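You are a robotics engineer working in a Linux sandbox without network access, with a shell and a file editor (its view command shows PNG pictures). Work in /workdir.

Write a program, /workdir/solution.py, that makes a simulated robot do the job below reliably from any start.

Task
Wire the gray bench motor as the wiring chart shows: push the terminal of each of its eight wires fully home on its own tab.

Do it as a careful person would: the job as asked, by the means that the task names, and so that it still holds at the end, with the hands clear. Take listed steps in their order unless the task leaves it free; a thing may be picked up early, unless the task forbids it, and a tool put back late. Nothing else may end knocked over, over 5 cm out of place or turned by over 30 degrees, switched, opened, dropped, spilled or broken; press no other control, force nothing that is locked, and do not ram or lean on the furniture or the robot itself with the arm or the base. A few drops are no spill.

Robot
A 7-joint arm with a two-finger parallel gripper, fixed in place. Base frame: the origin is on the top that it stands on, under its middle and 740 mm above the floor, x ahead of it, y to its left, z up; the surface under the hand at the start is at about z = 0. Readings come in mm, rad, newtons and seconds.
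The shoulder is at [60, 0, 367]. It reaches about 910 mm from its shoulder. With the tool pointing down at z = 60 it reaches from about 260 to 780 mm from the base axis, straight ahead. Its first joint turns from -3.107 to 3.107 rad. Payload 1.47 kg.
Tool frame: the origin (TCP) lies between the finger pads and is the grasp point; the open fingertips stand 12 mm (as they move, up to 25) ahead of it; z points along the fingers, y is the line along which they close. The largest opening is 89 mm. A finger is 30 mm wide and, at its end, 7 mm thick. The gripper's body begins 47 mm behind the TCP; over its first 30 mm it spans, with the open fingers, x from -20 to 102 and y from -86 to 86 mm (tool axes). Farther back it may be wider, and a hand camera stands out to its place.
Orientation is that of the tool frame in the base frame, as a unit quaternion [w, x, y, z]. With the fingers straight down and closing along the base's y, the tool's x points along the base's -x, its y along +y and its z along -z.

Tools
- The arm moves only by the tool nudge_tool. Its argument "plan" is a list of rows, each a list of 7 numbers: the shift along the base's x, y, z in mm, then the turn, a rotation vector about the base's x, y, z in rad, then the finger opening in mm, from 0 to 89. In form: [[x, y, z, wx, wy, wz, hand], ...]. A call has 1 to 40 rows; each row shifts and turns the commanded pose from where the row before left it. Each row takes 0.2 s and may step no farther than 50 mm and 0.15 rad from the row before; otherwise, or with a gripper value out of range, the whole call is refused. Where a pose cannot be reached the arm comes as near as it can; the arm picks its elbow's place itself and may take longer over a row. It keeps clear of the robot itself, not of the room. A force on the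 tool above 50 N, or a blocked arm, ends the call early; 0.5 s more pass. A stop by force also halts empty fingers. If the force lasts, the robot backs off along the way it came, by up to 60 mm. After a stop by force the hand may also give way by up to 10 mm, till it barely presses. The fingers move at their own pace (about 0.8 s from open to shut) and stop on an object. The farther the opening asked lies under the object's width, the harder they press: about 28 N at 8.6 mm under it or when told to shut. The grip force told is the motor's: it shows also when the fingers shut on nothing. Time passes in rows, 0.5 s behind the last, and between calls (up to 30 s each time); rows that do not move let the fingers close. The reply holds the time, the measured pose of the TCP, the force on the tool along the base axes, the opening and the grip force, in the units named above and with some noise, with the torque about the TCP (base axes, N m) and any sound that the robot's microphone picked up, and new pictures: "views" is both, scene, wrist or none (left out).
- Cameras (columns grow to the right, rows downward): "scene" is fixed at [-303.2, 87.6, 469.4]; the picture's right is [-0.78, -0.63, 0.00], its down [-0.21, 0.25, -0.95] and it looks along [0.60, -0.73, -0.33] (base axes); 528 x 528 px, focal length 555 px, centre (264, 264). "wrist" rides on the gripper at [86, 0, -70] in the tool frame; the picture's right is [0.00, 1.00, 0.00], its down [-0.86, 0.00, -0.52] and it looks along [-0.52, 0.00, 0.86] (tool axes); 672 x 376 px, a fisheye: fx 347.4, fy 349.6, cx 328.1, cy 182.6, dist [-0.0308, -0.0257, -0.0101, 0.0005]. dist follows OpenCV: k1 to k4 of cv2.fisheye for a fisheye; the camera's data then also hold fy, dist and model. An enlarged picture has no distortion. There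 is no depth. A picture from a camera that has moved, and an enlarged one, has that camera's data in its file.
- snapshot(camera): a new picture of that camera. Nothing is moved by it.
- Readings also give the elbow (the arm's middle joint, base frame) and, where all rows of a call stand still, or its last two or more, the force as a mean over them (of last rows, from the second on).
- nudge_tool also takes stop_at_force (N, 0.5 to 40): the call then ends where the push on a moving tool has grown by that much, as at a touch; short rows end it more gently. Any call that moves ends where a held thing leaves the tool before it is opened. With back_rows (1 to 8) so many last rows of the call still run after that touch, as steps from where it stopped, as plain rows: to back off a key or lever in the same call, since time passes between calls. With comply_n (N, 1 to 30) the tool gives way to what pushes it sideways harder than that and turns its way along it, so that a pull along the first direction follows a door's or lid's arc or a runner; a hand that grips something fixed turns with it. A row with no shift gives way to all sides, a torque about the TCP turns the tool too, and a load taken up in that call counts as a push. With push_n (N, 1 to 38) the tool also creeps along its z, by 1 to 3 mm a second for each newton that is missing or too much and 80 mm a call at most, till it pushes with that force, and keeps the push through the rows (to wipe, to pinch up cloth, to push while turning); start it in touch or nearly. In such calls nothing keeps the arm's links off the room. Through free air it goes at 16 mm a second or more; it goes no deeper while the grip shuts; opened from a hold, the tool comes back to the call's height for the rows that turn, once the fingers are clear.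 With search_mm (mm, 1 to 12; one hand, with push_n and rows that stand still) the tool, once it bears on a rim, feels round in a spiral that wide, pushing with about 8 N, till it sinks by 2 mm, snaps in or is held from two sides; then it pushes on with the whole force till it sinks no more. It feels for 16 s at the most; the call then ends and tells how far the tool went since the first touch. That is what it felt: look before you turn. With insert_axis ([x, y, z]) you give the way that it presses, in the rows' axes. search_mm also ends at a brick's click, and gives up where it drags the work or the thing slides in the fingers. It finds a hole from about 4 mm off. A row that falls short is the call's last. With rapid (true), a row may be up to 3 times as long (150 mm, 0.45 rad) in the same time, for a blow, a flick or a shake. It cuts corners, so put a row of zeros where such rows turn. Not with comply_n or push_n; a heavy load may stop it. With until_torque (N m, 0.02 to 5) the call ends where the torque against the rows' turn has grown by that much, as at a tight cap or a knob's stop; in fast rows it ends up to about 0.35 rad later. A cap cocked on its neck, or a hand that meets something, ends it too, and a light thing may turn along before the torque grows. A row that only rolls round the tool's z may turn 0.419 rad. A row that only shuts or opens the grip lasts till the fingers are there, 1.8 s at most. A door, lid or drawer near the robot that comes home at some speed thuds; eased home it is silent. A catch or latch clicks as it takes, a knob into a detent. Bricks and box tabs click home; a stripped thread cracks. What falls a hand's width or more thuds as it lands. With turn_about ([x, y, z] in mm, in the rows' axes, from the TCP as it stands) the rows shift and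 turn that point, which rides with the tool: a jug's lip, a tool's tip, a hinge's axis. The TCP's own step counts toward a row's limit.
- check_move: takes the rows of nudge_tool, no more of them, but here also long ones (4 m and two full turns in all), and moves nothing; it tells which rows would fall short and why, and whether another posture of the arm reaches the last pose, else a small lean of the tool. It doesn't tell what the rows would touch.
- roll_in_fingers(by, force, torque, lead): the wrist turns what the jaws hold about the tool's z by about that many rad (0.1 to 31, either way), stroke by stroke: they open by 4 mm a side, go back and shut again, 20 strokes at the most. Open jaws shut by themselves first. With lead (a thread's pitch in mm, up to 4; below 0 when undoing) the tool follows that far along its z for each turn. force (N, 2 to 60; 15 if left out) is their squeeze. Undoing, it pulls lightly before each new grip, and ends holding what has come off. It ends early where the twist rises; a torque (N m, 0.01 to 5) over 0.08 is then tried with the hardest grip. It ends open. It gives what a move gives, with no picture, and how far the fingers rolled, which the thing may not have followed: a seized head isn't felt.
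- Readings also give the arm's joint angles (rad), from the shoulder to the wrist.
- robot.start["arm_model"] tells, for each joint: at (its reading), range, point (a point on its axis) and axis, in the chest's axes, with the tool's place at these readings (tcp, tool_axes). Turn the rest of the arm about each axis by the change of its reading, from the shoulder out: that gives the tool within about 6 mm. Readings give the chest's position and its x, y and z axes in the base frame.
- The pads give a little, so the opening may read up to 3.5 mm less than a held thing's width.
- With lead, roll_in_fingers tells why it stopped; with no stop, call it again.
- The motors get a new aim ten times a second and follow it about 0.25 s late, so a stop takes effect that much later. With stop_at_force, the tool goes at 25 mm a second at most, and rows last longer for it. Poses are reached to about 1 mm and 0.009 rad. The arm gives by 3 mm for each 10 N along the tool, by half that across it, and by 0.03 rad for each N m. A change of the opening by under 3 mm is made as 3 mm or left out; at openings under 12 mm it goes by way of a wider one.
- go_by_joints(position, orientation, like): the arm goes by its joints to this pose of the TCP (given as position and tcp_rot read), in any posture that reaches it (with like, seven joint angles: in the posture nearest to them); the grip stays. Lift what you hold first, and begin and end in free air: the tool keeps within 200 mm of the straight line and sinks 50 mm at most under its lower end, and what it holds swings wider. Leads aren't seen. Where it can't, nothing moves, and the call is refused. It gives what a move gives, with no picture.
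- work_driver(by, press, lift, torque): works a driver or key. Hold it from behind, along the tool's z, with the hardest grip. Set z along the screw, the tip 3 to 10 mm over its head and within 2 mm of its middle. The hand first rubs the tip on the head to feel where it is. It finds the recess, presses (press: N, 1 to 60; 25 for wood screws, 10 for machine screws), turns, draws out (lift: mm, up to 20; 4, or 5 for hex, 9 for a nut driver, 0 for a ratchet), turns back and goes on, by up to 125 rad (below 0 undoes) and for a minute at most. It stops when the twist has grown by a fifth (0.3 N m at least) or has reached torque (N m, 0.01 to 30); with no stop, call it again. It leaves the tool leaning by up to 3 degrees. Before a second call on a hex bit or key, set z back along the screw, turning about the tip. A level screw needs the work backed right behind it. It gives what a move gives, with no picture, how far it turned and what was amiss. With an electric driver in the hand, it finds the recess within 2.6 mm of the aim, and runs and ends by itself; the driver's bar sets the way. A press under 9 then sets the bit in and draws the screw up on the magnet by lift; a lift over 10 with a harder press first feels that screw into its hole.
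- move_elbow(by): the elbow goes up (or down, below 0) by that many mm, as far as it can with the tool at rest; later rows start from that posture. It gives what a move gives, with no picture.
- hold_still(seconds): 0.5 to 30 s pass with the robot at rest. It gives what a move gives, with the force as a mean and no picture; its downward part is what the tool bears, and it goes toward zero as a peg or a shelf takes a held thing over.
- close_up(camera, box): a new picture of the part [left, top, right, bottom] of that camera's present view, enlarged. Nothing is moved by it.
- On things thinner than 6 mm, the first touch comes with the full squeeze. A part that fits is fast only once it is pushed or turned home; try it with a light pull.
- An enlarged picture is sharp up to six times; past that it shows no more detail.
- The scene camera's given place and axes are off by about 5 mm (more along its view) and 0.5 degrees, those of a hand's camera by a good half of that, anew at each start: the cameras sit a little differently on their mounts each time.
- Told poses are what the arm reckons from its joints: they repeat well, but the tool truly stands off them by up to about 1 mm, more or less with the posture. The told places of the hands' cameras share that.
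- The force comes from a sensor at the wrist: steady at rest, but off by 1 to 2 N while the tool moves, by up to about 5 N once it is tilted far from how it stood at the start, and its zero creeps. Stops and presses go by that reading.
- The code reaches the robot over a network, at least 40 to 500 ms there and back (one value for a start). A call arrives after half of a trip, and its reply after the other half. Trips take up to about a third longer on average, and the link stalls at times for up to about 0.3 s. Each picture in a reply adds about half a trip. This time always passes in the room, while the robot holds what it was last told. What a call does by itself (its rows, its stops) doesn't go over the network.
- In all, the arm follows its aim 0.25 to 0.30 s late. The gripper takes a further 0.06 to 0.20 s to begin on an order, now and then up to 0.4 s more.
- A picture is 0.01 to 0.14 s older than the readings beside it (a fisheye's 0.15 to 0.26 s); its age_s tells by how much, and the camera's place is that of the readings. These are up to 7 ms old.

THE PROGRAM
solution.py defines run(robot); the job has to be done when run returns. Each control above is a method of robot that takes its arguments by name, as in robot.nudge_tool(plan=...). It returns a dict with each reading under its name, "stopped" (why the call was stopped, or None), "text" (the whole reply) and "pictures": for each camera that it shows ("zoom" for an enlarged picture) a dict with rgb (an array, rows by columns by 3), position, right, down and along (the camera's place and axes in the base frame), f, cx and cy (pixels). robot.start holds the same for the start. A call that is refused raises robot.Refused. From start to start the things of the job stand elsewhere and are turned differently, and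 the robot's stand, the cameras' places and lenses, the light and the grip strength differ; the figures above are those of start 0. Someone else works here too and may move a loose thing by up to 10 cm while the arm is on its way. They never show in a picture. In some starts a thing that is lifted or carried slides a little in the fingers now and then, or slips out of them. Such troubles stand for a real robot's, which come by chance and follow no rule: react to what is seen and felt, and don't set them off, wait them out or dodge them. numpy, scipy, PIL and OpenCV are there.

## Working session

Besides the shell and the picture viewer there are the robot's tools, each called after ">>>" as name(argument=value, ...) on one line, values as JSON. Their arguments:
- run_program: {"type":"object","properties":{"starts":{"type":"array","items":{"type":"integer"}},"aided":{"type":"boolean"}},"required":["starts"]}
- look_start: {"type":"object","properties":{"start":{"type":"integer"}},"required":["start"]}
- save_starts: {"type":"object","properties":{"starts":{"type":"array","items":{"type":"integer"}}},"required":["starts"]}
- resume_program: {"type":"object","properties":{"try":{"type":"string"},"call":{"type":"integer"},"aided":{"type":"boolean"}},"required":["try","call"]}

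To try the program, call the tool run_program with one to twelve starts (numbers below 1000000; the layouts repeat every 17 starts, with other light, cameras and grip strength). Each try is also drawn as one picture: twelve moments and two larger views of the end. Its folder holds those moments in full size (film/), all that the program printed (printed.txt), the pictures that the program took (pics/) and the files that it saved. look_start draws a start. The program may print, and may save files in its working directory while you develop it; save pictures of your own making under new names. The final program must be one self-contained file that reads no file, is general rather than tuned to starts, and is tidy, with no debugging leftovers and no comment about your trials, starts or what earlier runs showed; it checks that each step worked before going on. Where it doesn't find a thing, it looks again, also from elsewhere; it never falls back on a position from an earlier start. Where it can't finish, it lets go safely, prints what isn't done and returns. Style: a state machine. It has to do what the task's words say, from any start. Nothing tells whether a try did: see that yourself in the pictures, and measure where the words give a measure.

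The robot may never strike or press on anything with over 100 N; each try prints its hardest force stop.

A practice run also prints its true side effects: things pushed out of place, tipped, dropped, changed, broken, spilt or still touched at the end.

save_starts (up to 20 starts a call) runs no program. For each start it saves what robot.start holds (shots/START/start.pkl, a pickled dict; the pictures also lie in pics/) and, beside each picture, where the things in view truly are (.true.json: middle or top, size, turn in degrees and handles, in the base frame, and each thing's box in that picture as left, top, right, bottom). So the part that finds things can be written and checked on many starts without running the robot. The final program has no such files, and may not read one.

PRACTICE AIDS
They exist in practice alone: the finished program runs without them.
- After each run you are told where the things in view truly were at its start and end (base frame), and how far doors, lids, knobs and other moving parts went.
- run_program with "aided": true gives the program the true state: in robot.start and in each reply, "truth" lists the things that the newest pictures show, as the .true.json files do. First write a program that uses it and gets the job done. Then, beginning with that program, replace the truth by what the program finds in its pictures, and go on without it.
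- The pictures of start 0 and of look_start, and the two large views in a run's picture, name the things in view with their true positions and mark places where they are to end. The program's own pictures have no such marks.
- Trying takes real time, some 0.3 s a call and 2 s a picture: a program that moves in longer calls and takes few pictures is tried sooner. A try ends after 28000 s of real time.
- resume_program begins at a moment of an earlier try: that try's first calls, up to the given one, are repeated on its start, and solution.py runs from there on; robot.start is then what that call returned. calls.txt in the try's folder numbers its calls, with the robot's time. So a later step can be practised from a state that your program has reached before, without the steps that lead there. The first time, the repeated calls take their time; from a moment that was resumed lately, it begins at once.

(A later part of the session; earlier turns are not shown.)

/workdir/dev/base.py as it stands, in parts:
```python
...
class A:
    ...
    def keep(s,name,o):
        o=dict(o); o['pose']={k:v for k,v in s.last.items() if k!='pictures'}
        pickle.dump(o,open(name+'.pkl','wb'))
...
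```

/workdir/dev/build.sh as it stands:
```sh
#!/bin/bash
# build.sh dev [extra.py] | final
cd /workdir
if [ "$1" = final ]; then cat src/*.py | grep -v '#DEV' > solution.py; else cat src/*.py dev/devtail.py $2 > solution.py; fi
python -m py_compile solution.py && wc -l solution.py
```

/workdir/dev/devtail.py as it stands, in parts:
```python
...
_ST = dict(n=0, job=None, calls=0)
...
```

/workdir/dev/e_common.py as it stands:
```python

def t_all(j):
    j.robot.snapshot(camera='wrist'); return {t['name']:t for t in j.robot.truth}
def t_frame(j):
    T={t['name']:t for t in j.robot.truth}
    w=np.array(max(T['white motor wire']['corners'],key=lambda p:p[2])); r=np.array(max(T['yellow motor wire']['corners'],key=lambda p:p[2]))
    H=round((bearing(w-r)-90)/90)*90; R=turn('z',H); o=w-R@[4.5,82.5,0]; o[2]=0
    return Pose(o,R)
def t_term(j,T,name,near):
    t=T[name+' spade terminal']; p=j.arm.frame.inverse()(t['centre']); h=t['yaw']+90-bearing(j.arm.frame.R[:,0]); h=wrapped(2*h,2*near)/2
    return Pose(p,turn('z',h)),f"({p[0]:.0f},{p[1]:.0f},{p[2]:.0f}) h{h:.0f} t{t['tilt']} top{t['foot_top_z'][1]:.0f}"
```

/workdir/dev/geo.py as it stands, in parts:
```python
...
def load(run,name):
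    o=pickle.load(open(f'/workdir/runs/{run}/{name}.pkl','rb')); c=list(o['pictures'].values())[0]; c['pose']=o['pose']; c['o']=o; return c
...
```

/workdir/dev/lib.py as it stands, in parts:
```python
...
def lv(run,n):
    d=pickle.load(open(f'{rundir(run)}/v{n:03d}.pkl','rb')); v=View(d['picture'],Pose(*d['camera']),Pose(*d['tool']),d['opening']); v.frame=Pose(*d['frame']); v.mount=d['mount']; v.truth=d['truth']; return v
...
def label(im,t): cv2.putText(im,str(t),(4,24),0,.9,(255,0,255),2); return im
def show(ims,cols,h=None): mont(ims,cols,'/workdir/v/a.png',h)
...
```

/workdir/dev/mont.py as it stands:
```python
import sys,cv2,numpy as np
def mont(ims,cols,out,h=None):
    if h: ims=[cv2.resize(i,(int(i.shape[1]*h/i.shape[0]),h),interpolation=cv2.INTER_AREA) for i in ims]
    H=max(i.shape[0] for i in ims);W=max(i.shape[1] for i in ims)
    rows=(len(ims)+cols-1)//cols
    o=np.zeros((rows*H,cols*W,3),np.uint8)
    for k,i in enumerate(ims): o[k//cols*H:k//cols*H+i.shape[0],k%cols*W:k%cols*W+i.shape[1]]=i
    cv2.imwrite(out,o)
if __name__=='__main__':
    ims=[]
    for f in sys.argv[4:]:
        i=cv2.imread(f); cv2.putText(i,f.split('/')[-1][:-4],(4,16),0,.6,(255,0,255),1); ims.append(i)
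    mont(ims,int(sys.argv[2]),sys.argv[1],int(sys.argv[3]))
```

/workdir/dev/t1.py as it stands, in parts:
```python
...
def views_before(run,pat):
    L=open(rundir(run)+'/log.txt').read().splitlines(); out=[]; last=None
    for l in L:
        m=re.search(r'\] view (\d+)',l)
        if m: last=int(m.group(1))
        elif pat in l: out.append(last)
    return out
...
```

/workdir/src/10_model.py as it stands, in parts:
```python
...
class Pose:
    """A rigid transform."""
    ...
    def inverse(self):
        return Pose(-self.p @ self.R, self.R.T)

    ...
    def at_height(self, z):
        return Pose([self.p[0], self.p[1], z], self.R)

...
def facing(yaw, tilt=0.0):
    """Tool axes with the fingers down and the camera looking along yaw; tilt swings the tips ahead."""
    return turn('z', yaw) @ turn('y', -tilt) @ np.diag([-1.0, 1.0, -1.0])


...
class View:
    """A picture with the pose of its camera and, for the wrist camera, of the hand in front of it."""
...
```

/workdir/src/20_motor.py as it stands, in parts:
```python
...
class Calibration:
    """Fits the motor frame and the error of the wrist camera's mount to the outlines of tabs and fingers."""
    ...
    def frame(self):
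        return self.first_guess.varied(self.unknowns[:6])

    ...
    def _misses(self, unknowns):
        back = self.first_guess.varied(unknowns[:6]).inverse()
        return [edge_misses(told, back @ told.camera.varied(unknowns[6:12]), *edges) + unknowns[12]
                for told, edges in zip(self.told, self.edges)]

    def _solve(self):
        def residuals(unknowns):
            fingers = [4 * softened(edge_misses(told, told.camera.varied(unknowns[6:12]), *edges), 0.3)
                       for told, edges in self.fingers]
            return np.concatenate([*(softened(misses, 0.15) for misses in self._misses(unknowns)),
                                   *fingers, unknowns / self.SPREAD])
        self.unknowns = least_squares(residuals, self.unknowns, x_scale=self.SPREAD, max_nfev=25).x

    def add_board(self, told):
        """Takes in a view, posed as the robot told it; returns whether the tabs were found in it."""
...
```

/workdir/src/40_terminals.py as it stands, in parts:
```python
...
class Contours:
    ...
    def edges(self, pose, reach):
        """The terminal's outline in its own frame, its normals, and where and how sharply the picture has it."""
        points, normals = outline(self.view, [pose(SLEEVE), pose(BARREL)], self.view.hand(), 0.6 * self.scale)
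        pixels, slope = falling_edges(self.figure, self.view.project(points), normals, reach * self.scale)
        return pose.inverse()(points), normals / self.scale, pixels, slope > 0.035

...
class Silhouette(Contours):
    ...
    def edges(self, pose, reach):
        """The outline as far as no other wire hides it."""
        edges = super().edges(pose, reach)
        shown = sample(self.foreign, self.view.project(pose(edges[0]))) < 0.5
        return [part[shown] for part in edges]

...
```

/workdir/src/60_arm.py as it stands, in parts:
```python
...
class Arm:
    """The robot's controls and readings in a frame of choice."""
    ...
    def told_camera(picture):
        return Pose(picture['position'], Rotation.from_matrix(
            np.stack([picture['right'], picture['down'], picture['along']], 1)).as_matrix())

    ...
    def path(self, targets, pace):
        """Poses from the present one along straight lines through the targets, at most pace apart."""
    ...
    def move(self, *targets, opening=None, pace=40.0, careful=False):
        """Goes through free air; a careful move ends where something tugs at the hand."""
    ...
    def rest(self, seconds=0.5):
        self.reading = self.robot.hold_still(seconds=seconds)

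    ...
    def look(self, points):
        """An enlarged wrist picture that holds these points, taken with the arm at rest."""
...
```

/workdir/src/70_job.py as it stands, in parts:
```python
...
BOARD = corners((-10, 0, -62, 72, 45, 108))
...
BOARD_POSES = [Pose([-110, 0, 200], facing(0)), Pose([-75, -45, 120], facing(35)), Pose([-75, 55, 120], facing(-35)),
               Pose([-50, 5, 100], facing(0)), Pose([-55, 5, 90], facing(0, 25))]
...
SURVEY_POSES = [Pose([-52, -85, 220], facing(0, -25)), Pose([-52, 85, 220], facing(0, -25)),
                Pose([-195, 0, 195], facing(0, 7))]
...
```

```bash
cd /workdir; cat > dev/lg.sh <<'E'
#!/bin/bash
# compact log
grep '^\[' /workdir/runs/$1/log.txt | grep -v '\] eye\|\] view\|elbow\|calib\|== survey\|== choose\|== approach\|== lift\|== carry\|== push\|== release\|== pick\|== withdraw\|loose {' | sed 's/np.int64//g; s/array//g; s/  */ /g; s/^\[[0-9]*s /[/' | cut -c1-${2:-170}
E
chmod +x dev/lg.sh; dev/lg.sh 019_start0
```

```text
[c0] == find_motor None
[c5] find_board 7.71 29
[c24] fingers 46 [-3.03 -1.48 -0.1 -0.09 0.03 0.05 -1.02 -0.86] [0.13 0.18 0.14 0.13 0.36] [ 4.68 -1.63 -0.11 0.03 0. -0.39 1.17 1.15 -2.8 -0.39 -0.34 0.33 -0.01]
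[c26] == read_chart None
[c38] plan 5 False 200 ('sides', 58, (14), ([-17.5, 0. , 24.5]), ([ 0.16, -0.01]))
[c42] close look [-49.85 53.09 3.31] -94.7 [-1.15 0.74 0. ] [0.67 0.59] free [-50.3 51.72 5.67] [-95. -0. -1.] [0.71 0.7 ]
[c42] plan 5 False inf ('sides', 49, (14), ([ 4.5, -0. , 24.5]), ([ 0.16, -0.01]))
[c44] BLOCKED stopped in row 5: the force on the tool passed its limit at 50 N (the readings are from after the stop); the commanded pose is now the measured one
[c44] == let_go 5
[c56] plan 5 False 200 ('ends', 65, 35.0, ([ 9.7, 0. , 23.4]), ([ 0.21, -0.02]))
[c60] close look [-48.87 52.67 3.3 ] -95.4 [ 0.58 1.41 -2.25] [0.94 0.68] free [-49.54 52.82 4.13] [-94. -2. 14.] [0.97 0.64]
[c60] plan 5 False inf ('ends', 65, 35.0, ([ 9.8, 0. , 23.9]), ([ 0.21, -0.02]))
[c64] down [-0.97 0.14 -0.13]
[c65] == set_down 5
[c65] rest [-70. 84. 3.3] -115
[c67] == let_go 5
[c79] plan 2 True 170 ('sides', 53, (14), ([-12. , -0. , 23.5]), ([ 0.09, -0. ]))
[c83] close look [-48.55 -82.84 3.3 ] 89.9 [-0.59 1.65 0. ] [0.93 0.74] free [-48.62 -83.67 3.89] [90. 4. -3.] [0.92 0.74]
[c83] plan 2 True inf ('sides', 44, (17), ([-12. , -0. , 23.6]), ([ 0.09, -0. ]))
[c89] down [ 0.05 0.05 -0.79]
[c93] agreement 0.89 [90.4 1.3 -0.7] [90. 0. -0.2]
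[c93] hold [-12. 0. 22.85] [-11.45 0.6 23.22] 10.7 ('TRUE', ([-9.9 , 0.67, 22.94]), 91)
[c96] agreement 0.88 [-0.3 2.7 -1.2] [-0.3 0.1 0.1]
[c96] hold [-11.45 0.3 23.22] [-11.99 -0.55 23.32] 10.7 ('TRUE', ([-11.25, -0.7 , 23.39]), 90)
[c96] == set_down 2
[c96] rest [-58. -84. 3.3] 89
[c98] == let_go 2
[c111] plan 2 True 290 ('sides', 52, (14), ([-12. , 0. , 23.5]), ([-0.09, 0.01]))
[c115] close look [-66.9 -80.56 3.3 ] 83.3 [-1.06 2.09 0. ] [0.84 0.48] free [-66.98 -82.47 5.75] [83. 5. 2.] [0.83 0.78]
[c115] plan 2 True inf ('sides', 30, (14), ([-12. , -0. , 22.7]), ([-0.02, 0.09]))
[c121] down [-0.14 -0.48 1.1 ]
[c122] == let_go 2
[c134] plan 2 True 290 ('sides', 159, (19), ([-12. , 0. , 22.3]), ([0., 0.]))
[c138] close look [-70.82 -77.72 3.3 ] 83.0 [-0.54 1.78 0. ] [0.87 0.62] free [-70.98 -79.41 5.3 ] [83. 5. -2.] [0.9 0.85]
[c138] plan 2 True inf ('sides', 141, (19), ([-12. , -0. , 21.8]), ([0.01, 0.05]))
[c144] down [-0.15 -0.22 0.71]
[c148] agreement 0.74 [82.2 1.3 -8.7] [82.7 5.3 -2. ]
[c148] hold [-11.99 0. 22.52] [-12.03 0.34 22.64] 11.1 ('TRUE', ([-11.74, 0.08, 22.75]), 92)
[c151] agreement 0.77 [ 0.2 6. -1.3] [-0.1 0.3 0. ]
[c151] hold [-12.03 0.3 22.64] [-12.93 -0.17 22.62] 10.7 ('TRUE', ([-12.37, -1.25, 23.23]), 91)
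[c162] pushed False [-10.42 0.8 -2.13] pull 2.0 2.7 [ 0.1 -0.1 -0.2]
[c166] agreement 0.84 [-1.6 0.8 6.6] [0.1 0.2 0. ]
[c166] hold [-12.93 -0.17 22.62] [-11.54 -0.76 23.07] 10.7 ('TRUE', ([-11.57, -1.18, 23.54]), 91)
[c166] == set_down 2
[c166] rest [-58. -66. 3.3] 76
[c168] == let_go 2
[c181] plan 2 True 410 ('sides', 100, (14), ([-12. , 0. , 23.5]), ([-0.08, 0.04]))
[c185] close look [-62.81 -62.53 3.3 ] 64.6 [-0.3 2.56 0. ] [0.68 0.52] free [-63.56 -64.92 6.4 ] [63. 5. -7.] [0.84 0.86]
[c185] plan 2 True inf ('sides', 103, (14), ([-12. , 0. , 21.8]), ([-0.06, 0.07]))
[c191] down [ 0.78 0.12 -0.8 ]
[c195] agreement 0.88 [61.8 2.1 -5.1] [63.2 4.6 -7.5]
[c195] hold [-11.99 0. 21.02] [-10.14 -0.51 21.48] 10.7 ('TRUE', ([-11.85, -0.39, 23.29]), 93)
[c198] agreement 0.79 [-0. 0. -0.1] [0.3 0. 0.3]
[c198] hold [-10.14 -0.3 21.48] [-10.55 -1. 21.62] 10.7 ('TRUE', ([-12.52, -1. , 22.82]), 92)
[c209] pushed False [-5.38 -0.05 0.72] pull 4.6 0.1 [3.07 2.53 1.3 ]
[c213] agreement 0.8 [ 0.4 -0.3 5.8] [-0. 0. -0.]
[c213] hold [-10.55 -0.3 21.62] [-11.05 -0.87 21.77] 10.7 ('TRUE', ([-12.71, -1.6 , 23.02]), 90)
[c222] pushed True [-0.46 0.27 -0.65] pull 4.9 0.2 [ 2.71 -0.97 0.8 ]
[c236] plan 3 True 170 ('sides', 46, (14), ([-12. , -0. , 23.5]), ([ 0.09, -0. ]))
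[c240] close look [-78.6 -40.9 3.3] 90.0 [-0.99 0.68 0. ] [0.94 0.64] free [-78.75 -42.09 4.83] [90. 1. -2.] [0.94 0.71]
[c240] plan 3 True inf ('sides', 44, (17), ([-12. , -0. , 23.6]), ([ 0.09, -0. ]))
[c245] down [ 1.47 -0.18 4.38]
[c257] plan 3 True 170 ('sides', 184, (14), ([-12. , -0. , 23.5]), ([0.09, 0. ]))
[c257] plan 3 False 230 ('ends', 78, 35.0, ([-6.9, 0. , 23.9]), ([-0.07, -0. ]))
[c261] close look [-77.68 -41.11 3.3 ] 90.0 [-0.15 0.37 0. ] [0.91 0.77] free [-78.31 -41.15 4.59] [93. 7. 4.] [0.93 0.81]
[c261] plan 3 False inf ('ends', 76, 35.0, ([-6.8, 0. , 22.3]), ([-0.07, -0. ]))
[c265] down [0.32 0.34 0.43]
[c266] == set_down 3
[c266] rest [-82. -72. 3.3] 106
[c268] == let_go 3
[c281] plan 3 True 290 ('sides', 8, (17), ([-12. , 0. , 22.3]), ([0., 0.]))
[c285] close look [-88.56 -64.5 3.3 ] 99.8 [-1.15 1.6 0. ] [0.9 0.55] free [-88.39 -65.77 4.84] [100. 2. 2.] [0.94 0.77]
[c285] plan 3 True inf ('sides', 11, (17), ([-12. , -0. , 22.3]), ([0., 0.]))
[c291] down [ 0.36 -0.13 0.75]
[c295] agreement 0.89 [99.9 2.4 -0.9] [99.6 -0.3 0. ]
[c295] hold [-12. 0. 22.97] [-11.42 0.03 23.1 ] 10.7 ('TRUE', ([-10.86, 0.62, 22.04]), 91)
[c298] agreement 0.89 [0.5 2.9 2.2] [-0. 0.4 0.1]
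[c298] hold [-11.42 0.03 23.1 ] [-12.15 -0.63 23.24] 10.7 ('TRUE', ([-11.43, -0.84, 22.85]), 92)
[c298] == set_down 3
[c298] rest [-82. -72. 3.3] 102
[c300] == let_go 3
[c313] plan 3 True 410 ('sides', 5, (17), ([-12. , 0. , 22.3]), ([0., 0.]))
[c317] close look [-87.63 -70.88 3.3 ] 92.5 [-1.02 1.49 -0. ] [0.92 0.53] free [-87.49 -72.74 5.7 ] [92. 2. -3.] [0.93 0.71]
[c317] plan 3 True inf ('sides', 8, (19), ([-12. , -0. , 22.3]), ([0., 0.]))
[c323] down [-0. -0.26 -0.35]
[c327] agreement 0.85 [92.2 -1.1 -1.2] [92.9 -0. -0.3]
[c327] hold [-12. 0. 21.93] [-13.34 0.95 22.19] 10.7 ('TRUE', ([-10.91, 0.19, 20.9 ]), 90)
[c330] agreement 0.89 [-0.7 2.3 0. ] [-0.1 0. -0.1]
[c330] hold [-13.34 0.3 22.19] [-12.45 -0.52 21.8 ] 10.5 ('TRUE', ([-11.87, -0.68, 21.63]), 91)
[c340] pushed True [ 1.43 0.46 -0.51] pull 4.3 0.2 [ 2.31 -1.08 1.1 ]
[c354] plan 1 True 170 ('sides', 0, (17), ([-12. , 0. , 22.3]), ([0., 0.]))
[c358] close look [-112.42 -36.59 3.3 ] 103.6 [-1.4 0.75 0. ] [0.85 0.62] free [-112.09 -36.67 3.04] [102. 4. -17.] [0.62 0.67]
[c358] plan 1 True inf ('sides', 0, (17), ([-12. , 0. , 22.3]), ([0., 0.]))
[c364] down [ 0.14 -0.23 -0.57]
[c368] agreement 0.83 [103.8 1.3 -0.1] [103.8 -0.1 0.2]
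[c368] hold [-12. 0. 21.76] [-11.68 0.52 22.14] 10.7 ('TRUE', ([-10.45, 0.12, 21.49]), 90)
[c371] agreement 0.87 [0.8 3.1 0. ] [ 0.4 0.2 -0.2]
[c371] hold [-11.68 0.3 22.14] [-11.78 -0.69 21.49] 10.7 ('TRUE', ([-11.34, -0.94, 21.57]), 90)
[c371] == set_down 1
[c371] rest [-112. -36. 3.3] 103
[c373] == let_go 1
[c386] plan 1 True 290 ('sides', 0, (17), ([-12. , 0. , 22.3]), ([0., 0.]))
[c390] close look [-116.58 -35.47 3.3 ] 91.5 [-1.76 0.84 0. ] [0.85 0.57] free [-116.17 -36.76 5.16] [ 90. -7. -19.] [0.57 0.64]
[c390] plan 1 True inf ('sides', 4, (17), ([-12. , -0. , 22.3]), ([0., 0.]))
[c396] down [ 0.31 -0.28 -0.57]
[c400] agreement 0.87 [90.7 -2.3 -0.3] [91.3 0. 0.2]
[c400] hold [-12. 0. 21.74] [-12.18 0.31 22.04] 10.7 ('TRUE', ([-10.38, 0.68, 20.32]), 86)
[c403] agreement 0.85 [ 1.1 -20.8 2.9] [ 0.3 -0.1 -0.5]
[c403] hold [-12.18 0.3 22.04] [-8.22 -0.37 22.08] 10.7 ('TRUE', ([-10.93, -1.41, 20.23]), 89)
[c416] pushed False [-1.63 0.89 -0.59] pull 2.7 1.1 [0.69 1.01 3.6 ]
[c420] agreement 0.79 [-1.2 2.3 0.5] [-0.2 0. 0.1]
[c420] hold [-8.22 -0.3 22.08] [-7.95 -0.64 22.17] 10.5 ('TRUE', ([-11.33, -1.04, 20.73]), 112)
[c432] pushed False [-2.69 -1.77 -0.09] pull 2.7 1.9 [0.4 0.3 0.7]
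[c436] agreement 0.83 [-4. 2.2 -3.5] [ 0. 0.4 -0. ]
[c436] hold [-7.07 -0.17 24.5 ] [-3.5 0.42 23.32] 10.5 ('TRUE', ([-11.58, -1.31, 20.53]), 110)
[c447] pushed False [-6.46 -0.58 0.54] pull 2.7 1.2 [0.29 0.5 1. ]
[c451] agreement 0.71 [-1.3 10.7 0.6] [-0.1 0. 0. ]
[c451] hold [-4.33 0.33 20.96] [-2.97 0. 21.14] 10.5 ('TRUE', ([-11.31, -0.92, 20.36]), 109)
[c451] == set_down 1
[c451] rest [-118. -36. 3.3] 92
[c453] == let_go 1
[c466] plan 1 True 410 ('sides', 0, (17), ([-12. , 0. , 22.3]), ([0., 0.]))
[c470] close look [-120.38 -26.06 3.3 ] 88.3 [-2.01 0.8 0. ] [0.78 0.54] free [-120.01 -27.24 5.25] [ 87. -6. -19.] [0.59 0.69]
[c470] plan 1 True inf ('sides', 1, (17), ([-12. , -0. , 22.3]), ([0., 0.]))
[c476] down [ 0.19 -0.45 -0.47]
[c480] agreement 0.9 [87.4 -2.3 -0.1] [88.3 0.2 0.1]
[c480] hold [-12. 0. 21.87] [-12.29 0.39 22.14] 10.5 ('TRUE', ([-10.52, 0.09, 20.84]), 86)
[c483] agreement 0.8 [0.6 0.3 0.8] [ 0. -0. 0.2]
[c483] hold [-12.29 0.3 22.14] [-12.72 -0.39 22.18] 10.7 ('TRUE', ([-10.58, -1.23, 20.98]), 89)
[c493] pushed True [ 2.59 0.44 -0.86] pull 4.6 0.2 [ 2.01 -1.38 -1.1 ]
[c507] plan 0 True 170 ('sides', 0, (17), ([-12. , 0. , 22.3]), ([0., 0.]))
[c511] close look [-187.02 -81.59 3.3 ] 96.9 [-0.58 0.08 -0. ] [0.96 0.65] free [-186.85 -82.42 4.54] [96. 1. -3.] [0.95 0.7 ]
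[c511] plan 0 True inf ('sides', 0, (17), ([-12. , -0. , 22.3]), ([0., 0.]))
[c517] down [-0.5 -0.56 -0.34]
[c521] agreement 0.79 [97. 2.5 -0.1] [96.6 0.4 -0.1]
[c521] hold [-12. 0. 22.04] [-12.58 0.51 22.4 ] 10.7 ('TRUE', ([-11.52, 1.02, 21.58]), 91)
[c525] agreement 0.71 [-0.4 13.5 2.1] [-0. -0.2 -0. ]
[c525] hold [-12.58 0.3 22.4 ] [-13.92 -0.57 22.77] 10.5 ('TRUE', ([-11.59, -1.4 , 21.45]), 93)
[c525] == set_down 0
[c525] rest [-190. -84. 3.3] 97
[c528] == let_go 0
[c543] short [ -98.81 -190.87 214.92] [ -72. -245. 220.]
[c545] short [ -98.81 -190.87 214.92] [ -72. -245. 220.]
[c547] short [ -98.81 -190.87 214.92] [ -72. -245. 220.]
[c547] BLOCKED the arm fell short of its aim
[c547] == let_go 0
[c547] Traceback (most recent call last):
[c547] END cpu 250.602762273
```

```bash
cd /workdir; cat > /tmp/a.py <<'E'
import sys; sys.path.insert(0,'/workdir/dev')
from pl import *
run='019_start0'
ns=views_before(run,'] hold ')
print(ns)
ims=[label(bgr(lv(run,n)),n) for n in [ns[15],ns[16],ns[17],ns[-1]]]
for r in ('019_start0','019_start9','019_start6','019_start15'):
    n=views_before(r,'] fingers')[0]; ims.append(label(bgr(lv(r,n)),r))
show(ims,4,480)
E
python /tmp/a.py; grep -B3 '] hold ' runs/019_start0/log.txt | grep eye | cut -c1-40 | head -8
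```

```text
[24, 25, 34, 35, 36, 41, 42, 43, 56, 57, 62, 63, 68, 69, 74, 75, 76, 77, 78, 83, 84, 89, 90]
[177s c93] eye [0.26 1.13 0.18] ['stoppe
[187s c96] eye [0.03 0.22 0.3 ] ['stoppe
[302s c148] eye [0.27 0.88 0.  ] ['stopp
[312s c151] eye [ 0.04  0.5  -0.09] ['st
[331s c166] eye [0.3  0.15 0.35] ['stopp
[395s c195] eye [0.35 0.19 0.2 ] ['stopp
[404s c198] eye [-0.03  0.17 -0.03] ['st
[423s c213] eye [ 0.08  0.03 -0.19] ['st
```

View /workdir/v/a.png

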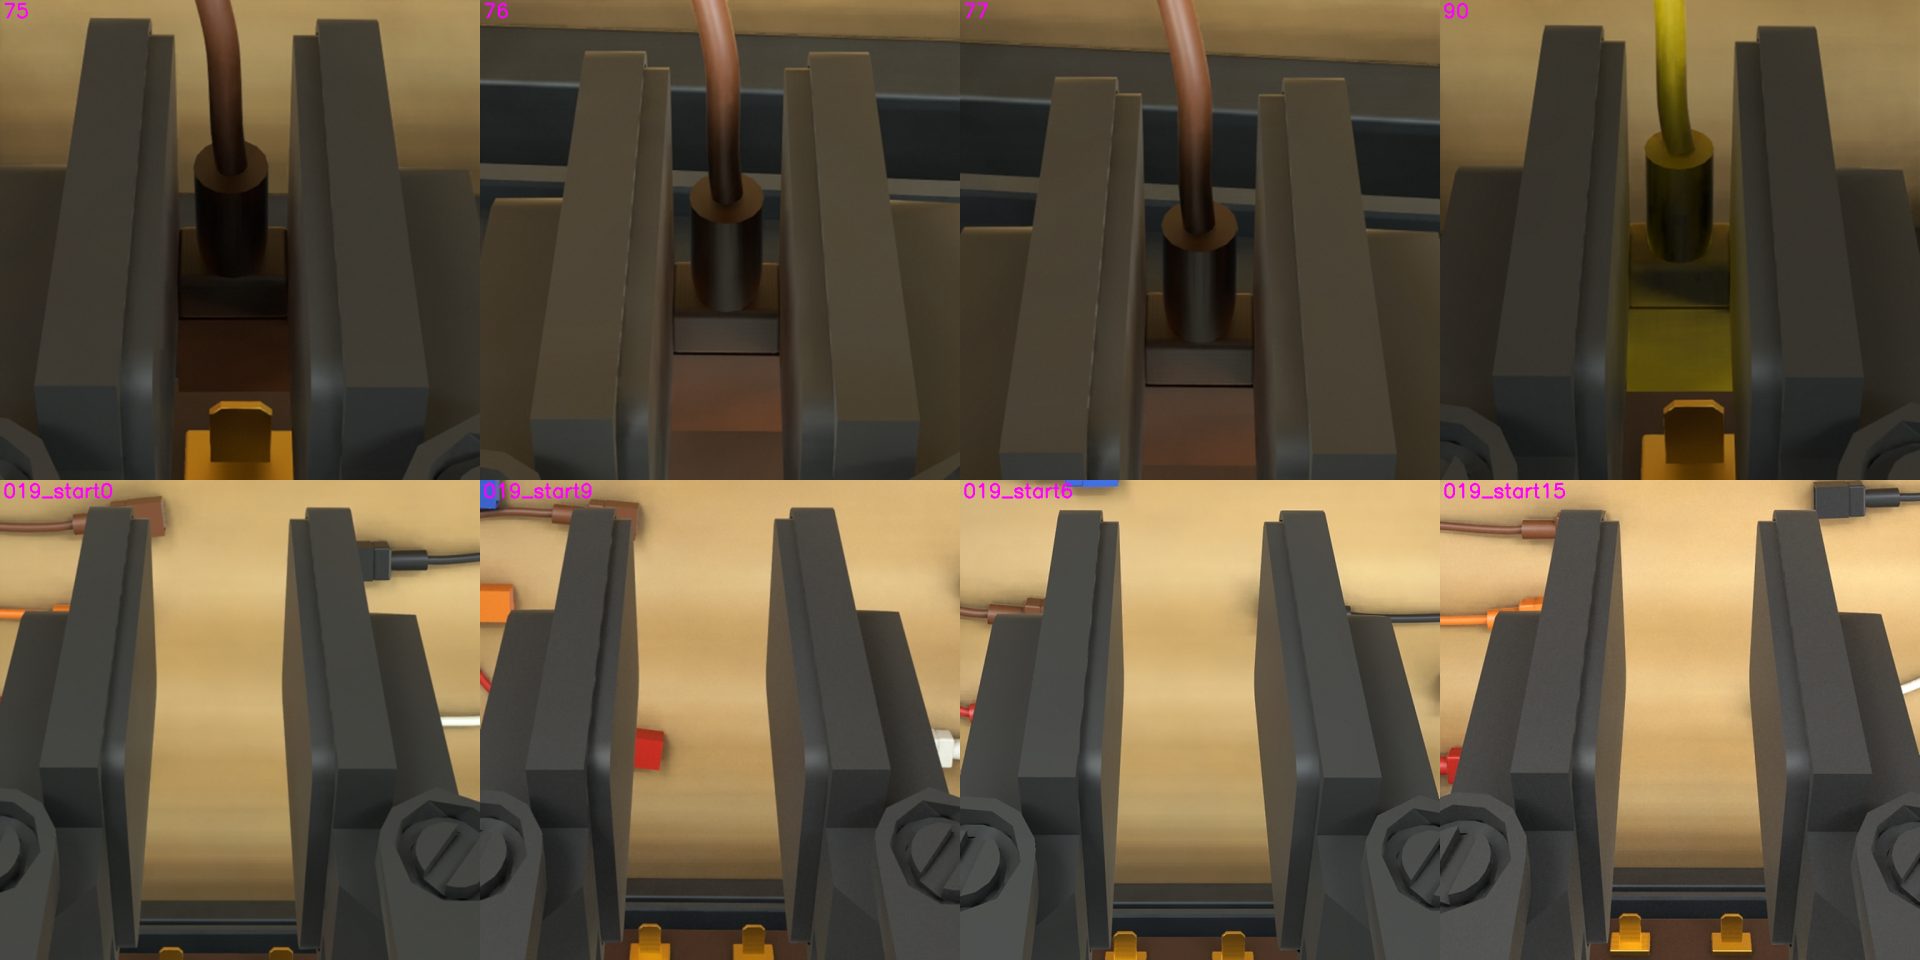

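```bash
cd /workdir; for s in 0 2 6 10 15; do grep -h 'calib \|fingers' runs/019_start$s/log.txt | tail -2 | sed 's/  */ /g' | cut -c1-220; done; cat > dev/e1.py <<'E'

def DEVMAIN(j):
    r=j.robot; a=j.arm
    a.frame=t_frame(j)
    a.move(BOARD_POSES[0].at_height(400))
    out=[]
    rng=np.random.default_rng(0)
    P=BOARD_POSES+[Pose([-100,0,120],facing(y)) for y in (0,45,90,45,0,-45,-90,-45,0)]+[Pose([-100,y,120],facing(0)) for y in (-60,0,60,0)]+BOARD_POSES[::-1]+SURVEY_POSES
    for p in P:
        try: a.move(p,pace=30)
        except Blocked: pass
        r1=a.reading; a.rest(); r2=a.reading
        s=r.snapshot(camera='wrist'); v=a.look(BOARD); 
        k=lambda o:{x:o.get(x) for x in ('position','tcp_rot','joint angles','chest position','chest axes')}
        out.append(dict(r1=k(r1),r2=k(r2),r3=k(a.reading),s={x:y for x,y in s['pictures']['wrist'].items()},n=_ST['n'],aim=((a.frame@p).p,(a.frame@p).R)))
    _pk.dump((out,r.start['arm_model']),open('out.pkl','wb'))
E
cat dev/e_common.py dev/e1.py > /tmp/e.py; dev/build.sh dev /tmp/e.py
```

```text
[22s c21] calib 549 [0.07 0.09 0.09 0.13 0.17] [ 4.87 -2.17 -0.25 0. 0. 0.3 -1.07 0.91 -3.01 -0.42 -0.06 -0.22 0. ]
[26s c24] fingers 46 [-3.03 -1.48 -0.1 -0.09 0.03 0.05 -1.02 -0.86] [0.13 0.18 0.14 0.13 0.36] [ 4.68 -1.63 -0.11 0.03 0. -0.39 1.17 1.15 -2.8 -0.39 -0.34 0.33 -0.01]
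[30s c22] calib 523 [0.08 0.06 0.09 0.17 0.26] [-3.79 5.78 -0.2 -0.01 0.02 -0.81 1.35 -1.67 1.35 0.1 0.51 0.09 -0.01]
[34s c25] fingers 48 [-0.09 -0.11 -0.11 -0.11 -0.04 -0.04 -0. -0.02] [0.14 0.19 0.17 0.45] [-3.69 5.94 0.14 0. 0.01 -0.69 1.33 0.08 1.95 0.36 0.54 0.04 -0.07]
[24s c21] calib 547 [0.05 0.05 0.08 0.12 0.26] [ 0.24 -3.8 -0.28 -0.01 0.02 -0.03 -3.63 -1.62 -2.5 -0.16 0.03 -0.15 -0.03]
[28s c24] fingers 48 [ 0.16 0.16 0.11 0.11 0.06 0.06 -0.01 -0.02] [0.08 0.09 0.18 0.11] [-0.13 -3.68 -0. 0.01 0.02 -0.37 -2.55 -2.7 -3.52 -0.32 -0.11 0.15 -0.03]
[30s c22] calib 546 [0.1 0.09 0.12 0.13 0.08] [-4.5 1.44 -0.26 0.02 0.03 -0.27 0.55 -0.33 -2.32 0.31 0.27 0.01 -0. ]
[34s c25] fingers 47 [ 0.02 0.01 -0.03 -0.04 0.01 0. -0.01 -0. ] [0.14 0.14 0.17 0.15 0.12] [-4.55 2.06 -0.3 0.05 0.01 -0.46 1.75 -0.48 -2.4 0.3 0.19 0.28 -0.02]
[24s c21] calib 548 [0.09 0.05 0.08 0.07 0.06] [-3.76 -2.61 0.2 0. 0.02 0.19 -0.32 1.27 5.19 0.26 -0.32 -0.08 -0.01]
[27s c24] fingers 47 [-0.09 -0.08 -0. -0.02 -0.04 -0.04 0.03 0.02] [0.08 0.04 0.2 0.08 0.09] [-3.71 -3.04 0.1 -0.03 0.01 0.36 -1.18 1.4 5.46 0.29 -0.24 -0.26 -0.01]
1362 solution.py
```

>>> run_program(starts=[0], aided=true)

```text
start 0: the program ran to its end; ended at 126 s after 133 calls; force stops 0; side effects: none; picture: runs/021_start0/film.png
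truly, at the start (base frame, mm): white motor wire middle [225.0, -399.0, 12.0]; white spade terminal middle [210.0, -454.0, 3.0], turned 175.0 degrees; black motor wire middle [198.0, -386.0, 9.0]; black spade terminal middle [158.0, -458.0, 3.0], turned -179.0 degrees; green motor wire middle [160.0, -368.0, 8.0]; green spade terminal middle [70.0, -444.0, 3.0], turned 180.0 degrees; red motor wire middle [234.0, -612.0, 17.0]; red spade terminal middle [210.0, -589.0, 3.0], turned 0.0 degrees; orange motor wire middle [209.0, -605.0, 10.0]; orange spade terminal middle [176.0, -545.0, 3.0], turned -1.0 degrees; brown motor wire middle [192.0, -615.0, 8.0]; brown spade terminal middle [145.0, -538.0, 3.0], turned 6.0 degrees; blue motor wire middle [184.0, -657.0, 7.0]; blue spade terminal middle [123.0, -596.0, 3.0], turned 8.0 degrees; yellow motor wire middle [161.0, -667.0, 6.0]; yellow spade terminal middle [72.0, -587.0, 3.0], turned 7.0 degrees
truly, at the end (base frame, mm): white motor wire middle [225.0, -399.0, 12.0]; white spade terminal middle [210.0, -454.0, 3.0], turned 175.0 degrees; black motor wire middle [198.0, -386.0, 9.0]; black spade terminal middle [158.0, -458.0, 3.0], turned -179.0 degrees; green motor wire middle [160.0, -368.0, 8.0]; green spade terminal middle [70.0, -444.0, 3.0], turned 180.0 degrees; red motor wire middle [234.0, -612.0, 17.0]; red spade terminal middle [210.0, -589.0, 3.0], turned 0.0 degrees; orange motor wire middle [209.0, -605.0, 10.0]; orange spade terminal middle [176.0, -545.0, 3.0], turned -1.0 degrees; brown motor wire middle [192.0, -615.0, 8.0]; brown spade terminal middle [145.0, -538.0, 3.0], turned 6.0 degrees; blue motor wire middle [184.0, -657.0, 7.0]; blue spade terminal middle [123.0, -596.0, 3.0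], turned 8.0 degrees; yellow motor wire middle [161.0, -667.0, 6.0]; yellow spade terminal middle [72.0, -587.0, 3.0], turned 7.0 degrees
```

```bash
cd /workdir; cat > dev/eye.py <<'E'
import sys; sys.path.insert(0,'/workdir/dev')
from lib import *
out,model=pickle.load(open('/workdir/runs/021_start0/out.pkl','rb'))
def tool(r): return Pose(r['position'],Rotation.from_quat(np.roll(r['tcp_rot'],-1)).as_matrix())
rv=lambda R: np.degrees(Rotation.from_matrix(R).as_rotvec())
E=[tool(o['r2']).inverse()@Arm.told_camera(o['s']) for o in out]
E0=Pose(np.mean([e.p for e in E],0),Rotation.from_matrix([e.R for e in E]).mean().as_matrix())
if __name__=='__main__':
  print(E0.p, {k:v for k,v in out[0]['s'].items() if k!='rgb'})
  for o,e in zip(out,E):
    t1,t2,t3=(tool(o[k]) for k in('r1','r2','r3')); aim=Pose(*o['aim'])
    z=lv('021_start0',o['n'])
    print('dp',e.p-E0.p,'dr',rv(e.R@E0.R.T),'| 2-3',t3.p-t2.p,rv(t2.R.T@t3.R),'| aim',(aim.inverse()@t2).p,rv(aim.R.T@t2.R),'| z',np.array(z.picture['position'])-o['s']['position'])
E
python dev/eye.py | sed 's/  */ /g'
```

```text
[ 86.63 -0.4 -69.74] {'position': array([ 62.8, -504.6, 269.6]), 'right': array([ 0., 1., -0.]), 'down': array([ 0.86, -0. , 0.52]), 'along': array([ 0.52, -0. , -0.86]), 'f': 347.4, 'cx': 328.1, 'cy': 182.6, 'fy': 349.6, 'dist': array([-0.03, -0.03, -0.01, 0. ]), 'model': 'fisheye', 'age_s': 0.23}
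dp [ 0.17 -0.15 0.04] dr [-0.05 0.02 0.02] | 2-3 [ 0. 0. -0.1] [0. 0. 0.] | aim [-0.1 1. 0.1] [0.23 0. 0.11] | z [0.1 0. 0. ]
dp [ 0.24 0.31 -0.17] dr [ 0.02 0.06 -0. ] | 2-3 [ 0. -0.1 0. ] [0. 0. 0.] | aim [0.08 0.06 0.6 ] [-0.32 0.26 0.2 ] | z [ 0. 0. -0.1]
dp [-0.46 -0.2 0.03] dr [-0.03 0.02 0.03] | 2-3 [0. 0. 0.] [0. 0. 0.] | aim [-0.29 -0.41 -1. ] [ 0.29 -0.21 -0.31] | z [0. 0. 0.1]
dp [ 0.21 -0.02 -0.08] dr [ 0.03 -0.04 -0.04] | 2-3 [ 0. 0. -0.1] [0. 0. 0.] | aim [0.3 0. 0.2] [0. 0.11 0.34] | z [0. 0. 0.]
dp [ 0.02 -0.3 -0.04] dr [-0.01 -0.02 -0.02] | 2-3 [0. 0.1 0. ] [0. 0. 0.] | aim [-0.13 0.1 -0.27] [-0.05 0.04 -0.22] | z [0.1 0.1 0. ]
dp [-0.11 -0.16 -0.01] dr [ 0.07 0.08 -0.08] | 2-3 [-0.1 0.1 0. ] [0. 0. 0.] | aim [-0.5 -0.3 0. ] [-0.34 -0.23 0.11] | z [0. 0. 0.]
dp [ 0.54 0.19 -0.19] dr [-0.01 0.05 -0. ] | 2-3 [0. 0. 0.] [0. 0. 0.] | aim [ 0.21 -0.21 0.2 ] [ 0.11 0.04 -0.13] | z [0. 0. 0.]
dp [ 0.27 0.77 -0.01] dr [-0.03 0.04 0.01] | 2-3 [ 0. -0.1 0.1] [0. 0. 0.] | aim [0.1 0.3 0.2] [0. 0.16 0.08] | z [ 0. -0.1 0. ]
dp [ 0.04 0.05 -0.04] dr [-0.11 0.08 0.03] | 2-3 [0. 0. 0.1] [0. 0. 0.] | aim [ 0.21 -0.21 0. ] [ 0.45 -0.19 -0.18] | z [-0.1 -0.1 0.1]
dp [ 0.07 -0.26 0.14] dr [ 0.04 0.04 -0.04] | 2-3 [0. 0. 0.] [0. 0. 0.] | aim [ 0.2 -0.3 0.3] [-0.34 0. 0.11] | z [0. 0. 0.]
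dp [-0.24 -0.26 -0.1 ] dr [-0.05 -0.06 -0.03] | 2-3 [0. 0. 0.] [0. 0. 0.] | aim [ 0.07 -0.07 0.2 ] [0.04 0.11 0.03] | z [0. 0. 0.]
dp [-0.74 0.1 0.09] dr [ 0.01 -0.16 -0. ] | 2-3 [0. 0. 0.] [0. 0. 0.] | aim [ 0.1 -0.8 0.6] [-0. 0.16 0. ] | z [0. 0. 0.]
dp [-0.21 -0.14 -0.22] dr [0.1 0.01 0. ] | 2-3 [0. 0. 0.] [0. 0. 0.] | aim [0.21 0.07 0.3 ] [-0.04 -0.11 -0.08] | z [0. 0. 0.]
dp [ 0.25 0.02 -0.21] dr [-0.06 0.02 0.01] | 2-3 [0. 0. 0.] [0. 0. 0.] | aim [0.5 0. 0.3] [0.23 0.23 0. ] | z [0. 0. 0.]
dp [-0.03 0.2 -0.06] dr [ 0.06 -0.05 -0.05] | 2-3 [0. 0. 0.] [-0. -0.11 -0. ] | aim [ 0. -0.3 -0.2] [-0.23 0. 0.11] | z [0. 0. 0.]
dp [0.09 0.08 0.26] dr [ 0.03 -0.03 -0.02] | 2-3 [0. 0.1 0. ] [0. 0. 0.] | aim [-0.3 0.3 -0.2] [0.11 0.34 0.11] | z [0. 0.1 0. ]
dp [-0.27 -0.04 -0.03] dr [-0. -0. 0.] | 2-3 [0. 0. 0.] [0. 0. 0.] | aim [ 0.5 -0.1 0.2] [-0.11 -0.11 0.11] | z [0. 0. 0.]
dp [-0.03 -0.48 0.24] dr [-0.02 -0.02 -0. ] | 2-3 [ 0. -0.1 0. ] [0. 0. 0.] | aim [-0.3 0.1 0.2] [ 0. 0. -0.34] | z [ 0. 0. -0.1]
dp [ 0.33 -0.1 -0.29] dr [ 0.04 -0.02 -0.08] | 2-3 [0. 0. 0.] [0. 0. 0.] | aim [ 0. -0.4 0. ] [0.05 0.04 0.22] | z [0. 0. 0.]
dp [ 0.05 -0.09 0.32] dr [-0.05 -0.07 0.06] | 2-3 [0. 0. 0.1] [0. 0. 0.] | aim [ 0.5 0.3 -0.2] [ 0.11 -0.34 -0.23] | z [0. 0. 0.1]
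dp [-0.35 -0.06 0.14] dr [ 0. -0.08 0.04] | 2-3 [0. 0. 0.] [0. 0. 0.] | aim [-0.44 0.07 0.7 ] [0.1 0.33 0.17] | z [0. 0. 0.]
dp [0.31 0.26 0.2 ] dr [ 0.06 -0.05 0.02] | 2-3 [ 0. -0.1 0. ] [0. 0. 0.] | aim [ 0.01 -0.36 -0.8 ] [-0.25 0.04 0.09] | z [0. 0. 0.]
dp [-0.21 -0.05 -0.2 ] dr [0.02 0.09 0.06] | 2-3 [0. 0. 0.] [0. 0. 0.] | aim [0.3 0.1 0.5] [ 0.34 -0.23 -0.11] | z [0. 0. 0.]
dp [0. 0.33 0.42] dr [-0.04 0. 0.03] | 2-3 [0. 0. 0.] [0. 0. 0.] | aim [-0.56 0.2 -0.7 ] [-0.14 0.07 0.09] | z [0. 0. 0.]
dp [-0.14 -0.17 0.03] dr [-0.01 0.06 0.01] | 2-3 [0. 0. 0.] [0. 0. 0.] | aim [-0.7 -0.6 0.56] [-0.14 -0.04 0.09] | z [0. 0.1 0. ]
dp [ 0.21 0.17 -0.26] dr [0. 0.04 0.03] | 2-3 [0. 0. 0.] [0. 0. 0.] | aim [ 0. -0.1 0. ] [ 0.33 0.12 -0.25] | z [ 0. 0. -0.1]
```

```bash
cd /workdir; cat > /tmp/a.py <<'E'
import sys; sys.path.insert(0,'/workdir/dev')
import lib; from eye import *
lib.note=lambda *a:None
V=[lv('021_start0',o['n']) for o in out[:23]]
def told(v,o,mode):
    c=Arm.told_camera(v.picture); s=Arm.told_camera(o['s']); t=tool(o['r3']); rel=s.inverse()@c
    if mode=='tool': c=Pose(t(E0.p),c.R)
    if mode=='mean': c=Pose((t(E0.p)+c.p)/2,c.R)
    if mode=='aim': c=Pose(*o['aim'])@E0@rel
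    return View(v.picture,c,t,v.opening)
C=Calibration(V[0].frame); keep=[]
for k,(v,o) in enumerate(zip(V,out)):
    c=Calibration(V[0].frame); t=told(v,o,'cam')
    try: ok=c.add_board(t)
    except Exception as e: ok=False
    if ok: keep.append((k,c.edges[0]))
print([k for k,_ in keep])
pickle.dump(keep,open('/tmp/keep.pkl','wb'))
for mode in ('cam','tool','mean','aim'):
    C=Calibration(V[0].frame); C.told=[told(V[k],out[k],mode) for k,_ in keep]; C.edges=[e for _,e in keep]
    C._solve(); C._solve()
    m=[np.median(abs(m)) for m in C._misses(C.unknowns)]
    print(mode,np.mean(m).round(3),np.round(m,2),'\n   ',np.round(C.unknowns * np.r_[1, 1, 1, 57.3, 57.3, 57.3, 1, 1, 1, 57.3, 57.3, 57.3, 1], 2))
E
OMP_NUM_THREADS=1 python /tmp/a.py
```

```text
[0, 1, 2, 3, 4, 5, 6, 7, 8, 9, 10, 11, 12, 13, 14, 15, 16, 17, 18, 19, 20, 21, 22]
cam 0.121 [0.06 0.09 0.17 0.07 0.14 0.12 0.07 0.11 0.13 0.14 0.12 0.38 0.13 0.06 0.09 0.18 0.09 0.2  0.08 0.09 0.1  0.05 0.12] 
    [-0.3   0.14 -0.21  0.04  0.05  0.05 -0.12  1.11 -3.36 -0.3  -0.13 -0.16  0.  ]
tool 0.143 [0.06 0.12 0.1  0.13 0.16 0.14 0.1  0.1  0.09 0.09 0.15 0.42 0.19 0.06 0.29 0.09 0.09 0.08 0.09 0.11 0.13 0.17 0.35] 
    [ 0.05  0.74 -0.22  0.03  0.04  0.18  0.38  1.13 -3.23 -0.35 -0.15 -0.24  0.01]
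mean 0.109 [0.06 0.08 0.13 0.08 0.15 0.09 0.06 0.11 0.06 0.08 0.14 0.39 0.15 0.04 0.08 0.07 0.07 0.07 0.07 0.06 0.13 0.1  0.21] 
    [-0.13  0.45 -0.22  0.05  0.04  0.12  0.15  1.09 -3.3  -0.33 -0.14 -0.18  0.01]
aim 0.405 [0.28 0.94 1.31 0.18 0.37 0.42 0.21 0.58 0.34 0.25 0.14 0.29 0.29 0.88 0.37 0.18 0.09 0.33 0.16 0.47 0.37 0.52 0.34] 
    [ 0.17  0.28 -0.36  0.02  0.02 -0.25  0.27  0.98 -3.17 -0.34 -0.2  -0.03  0.02]
```

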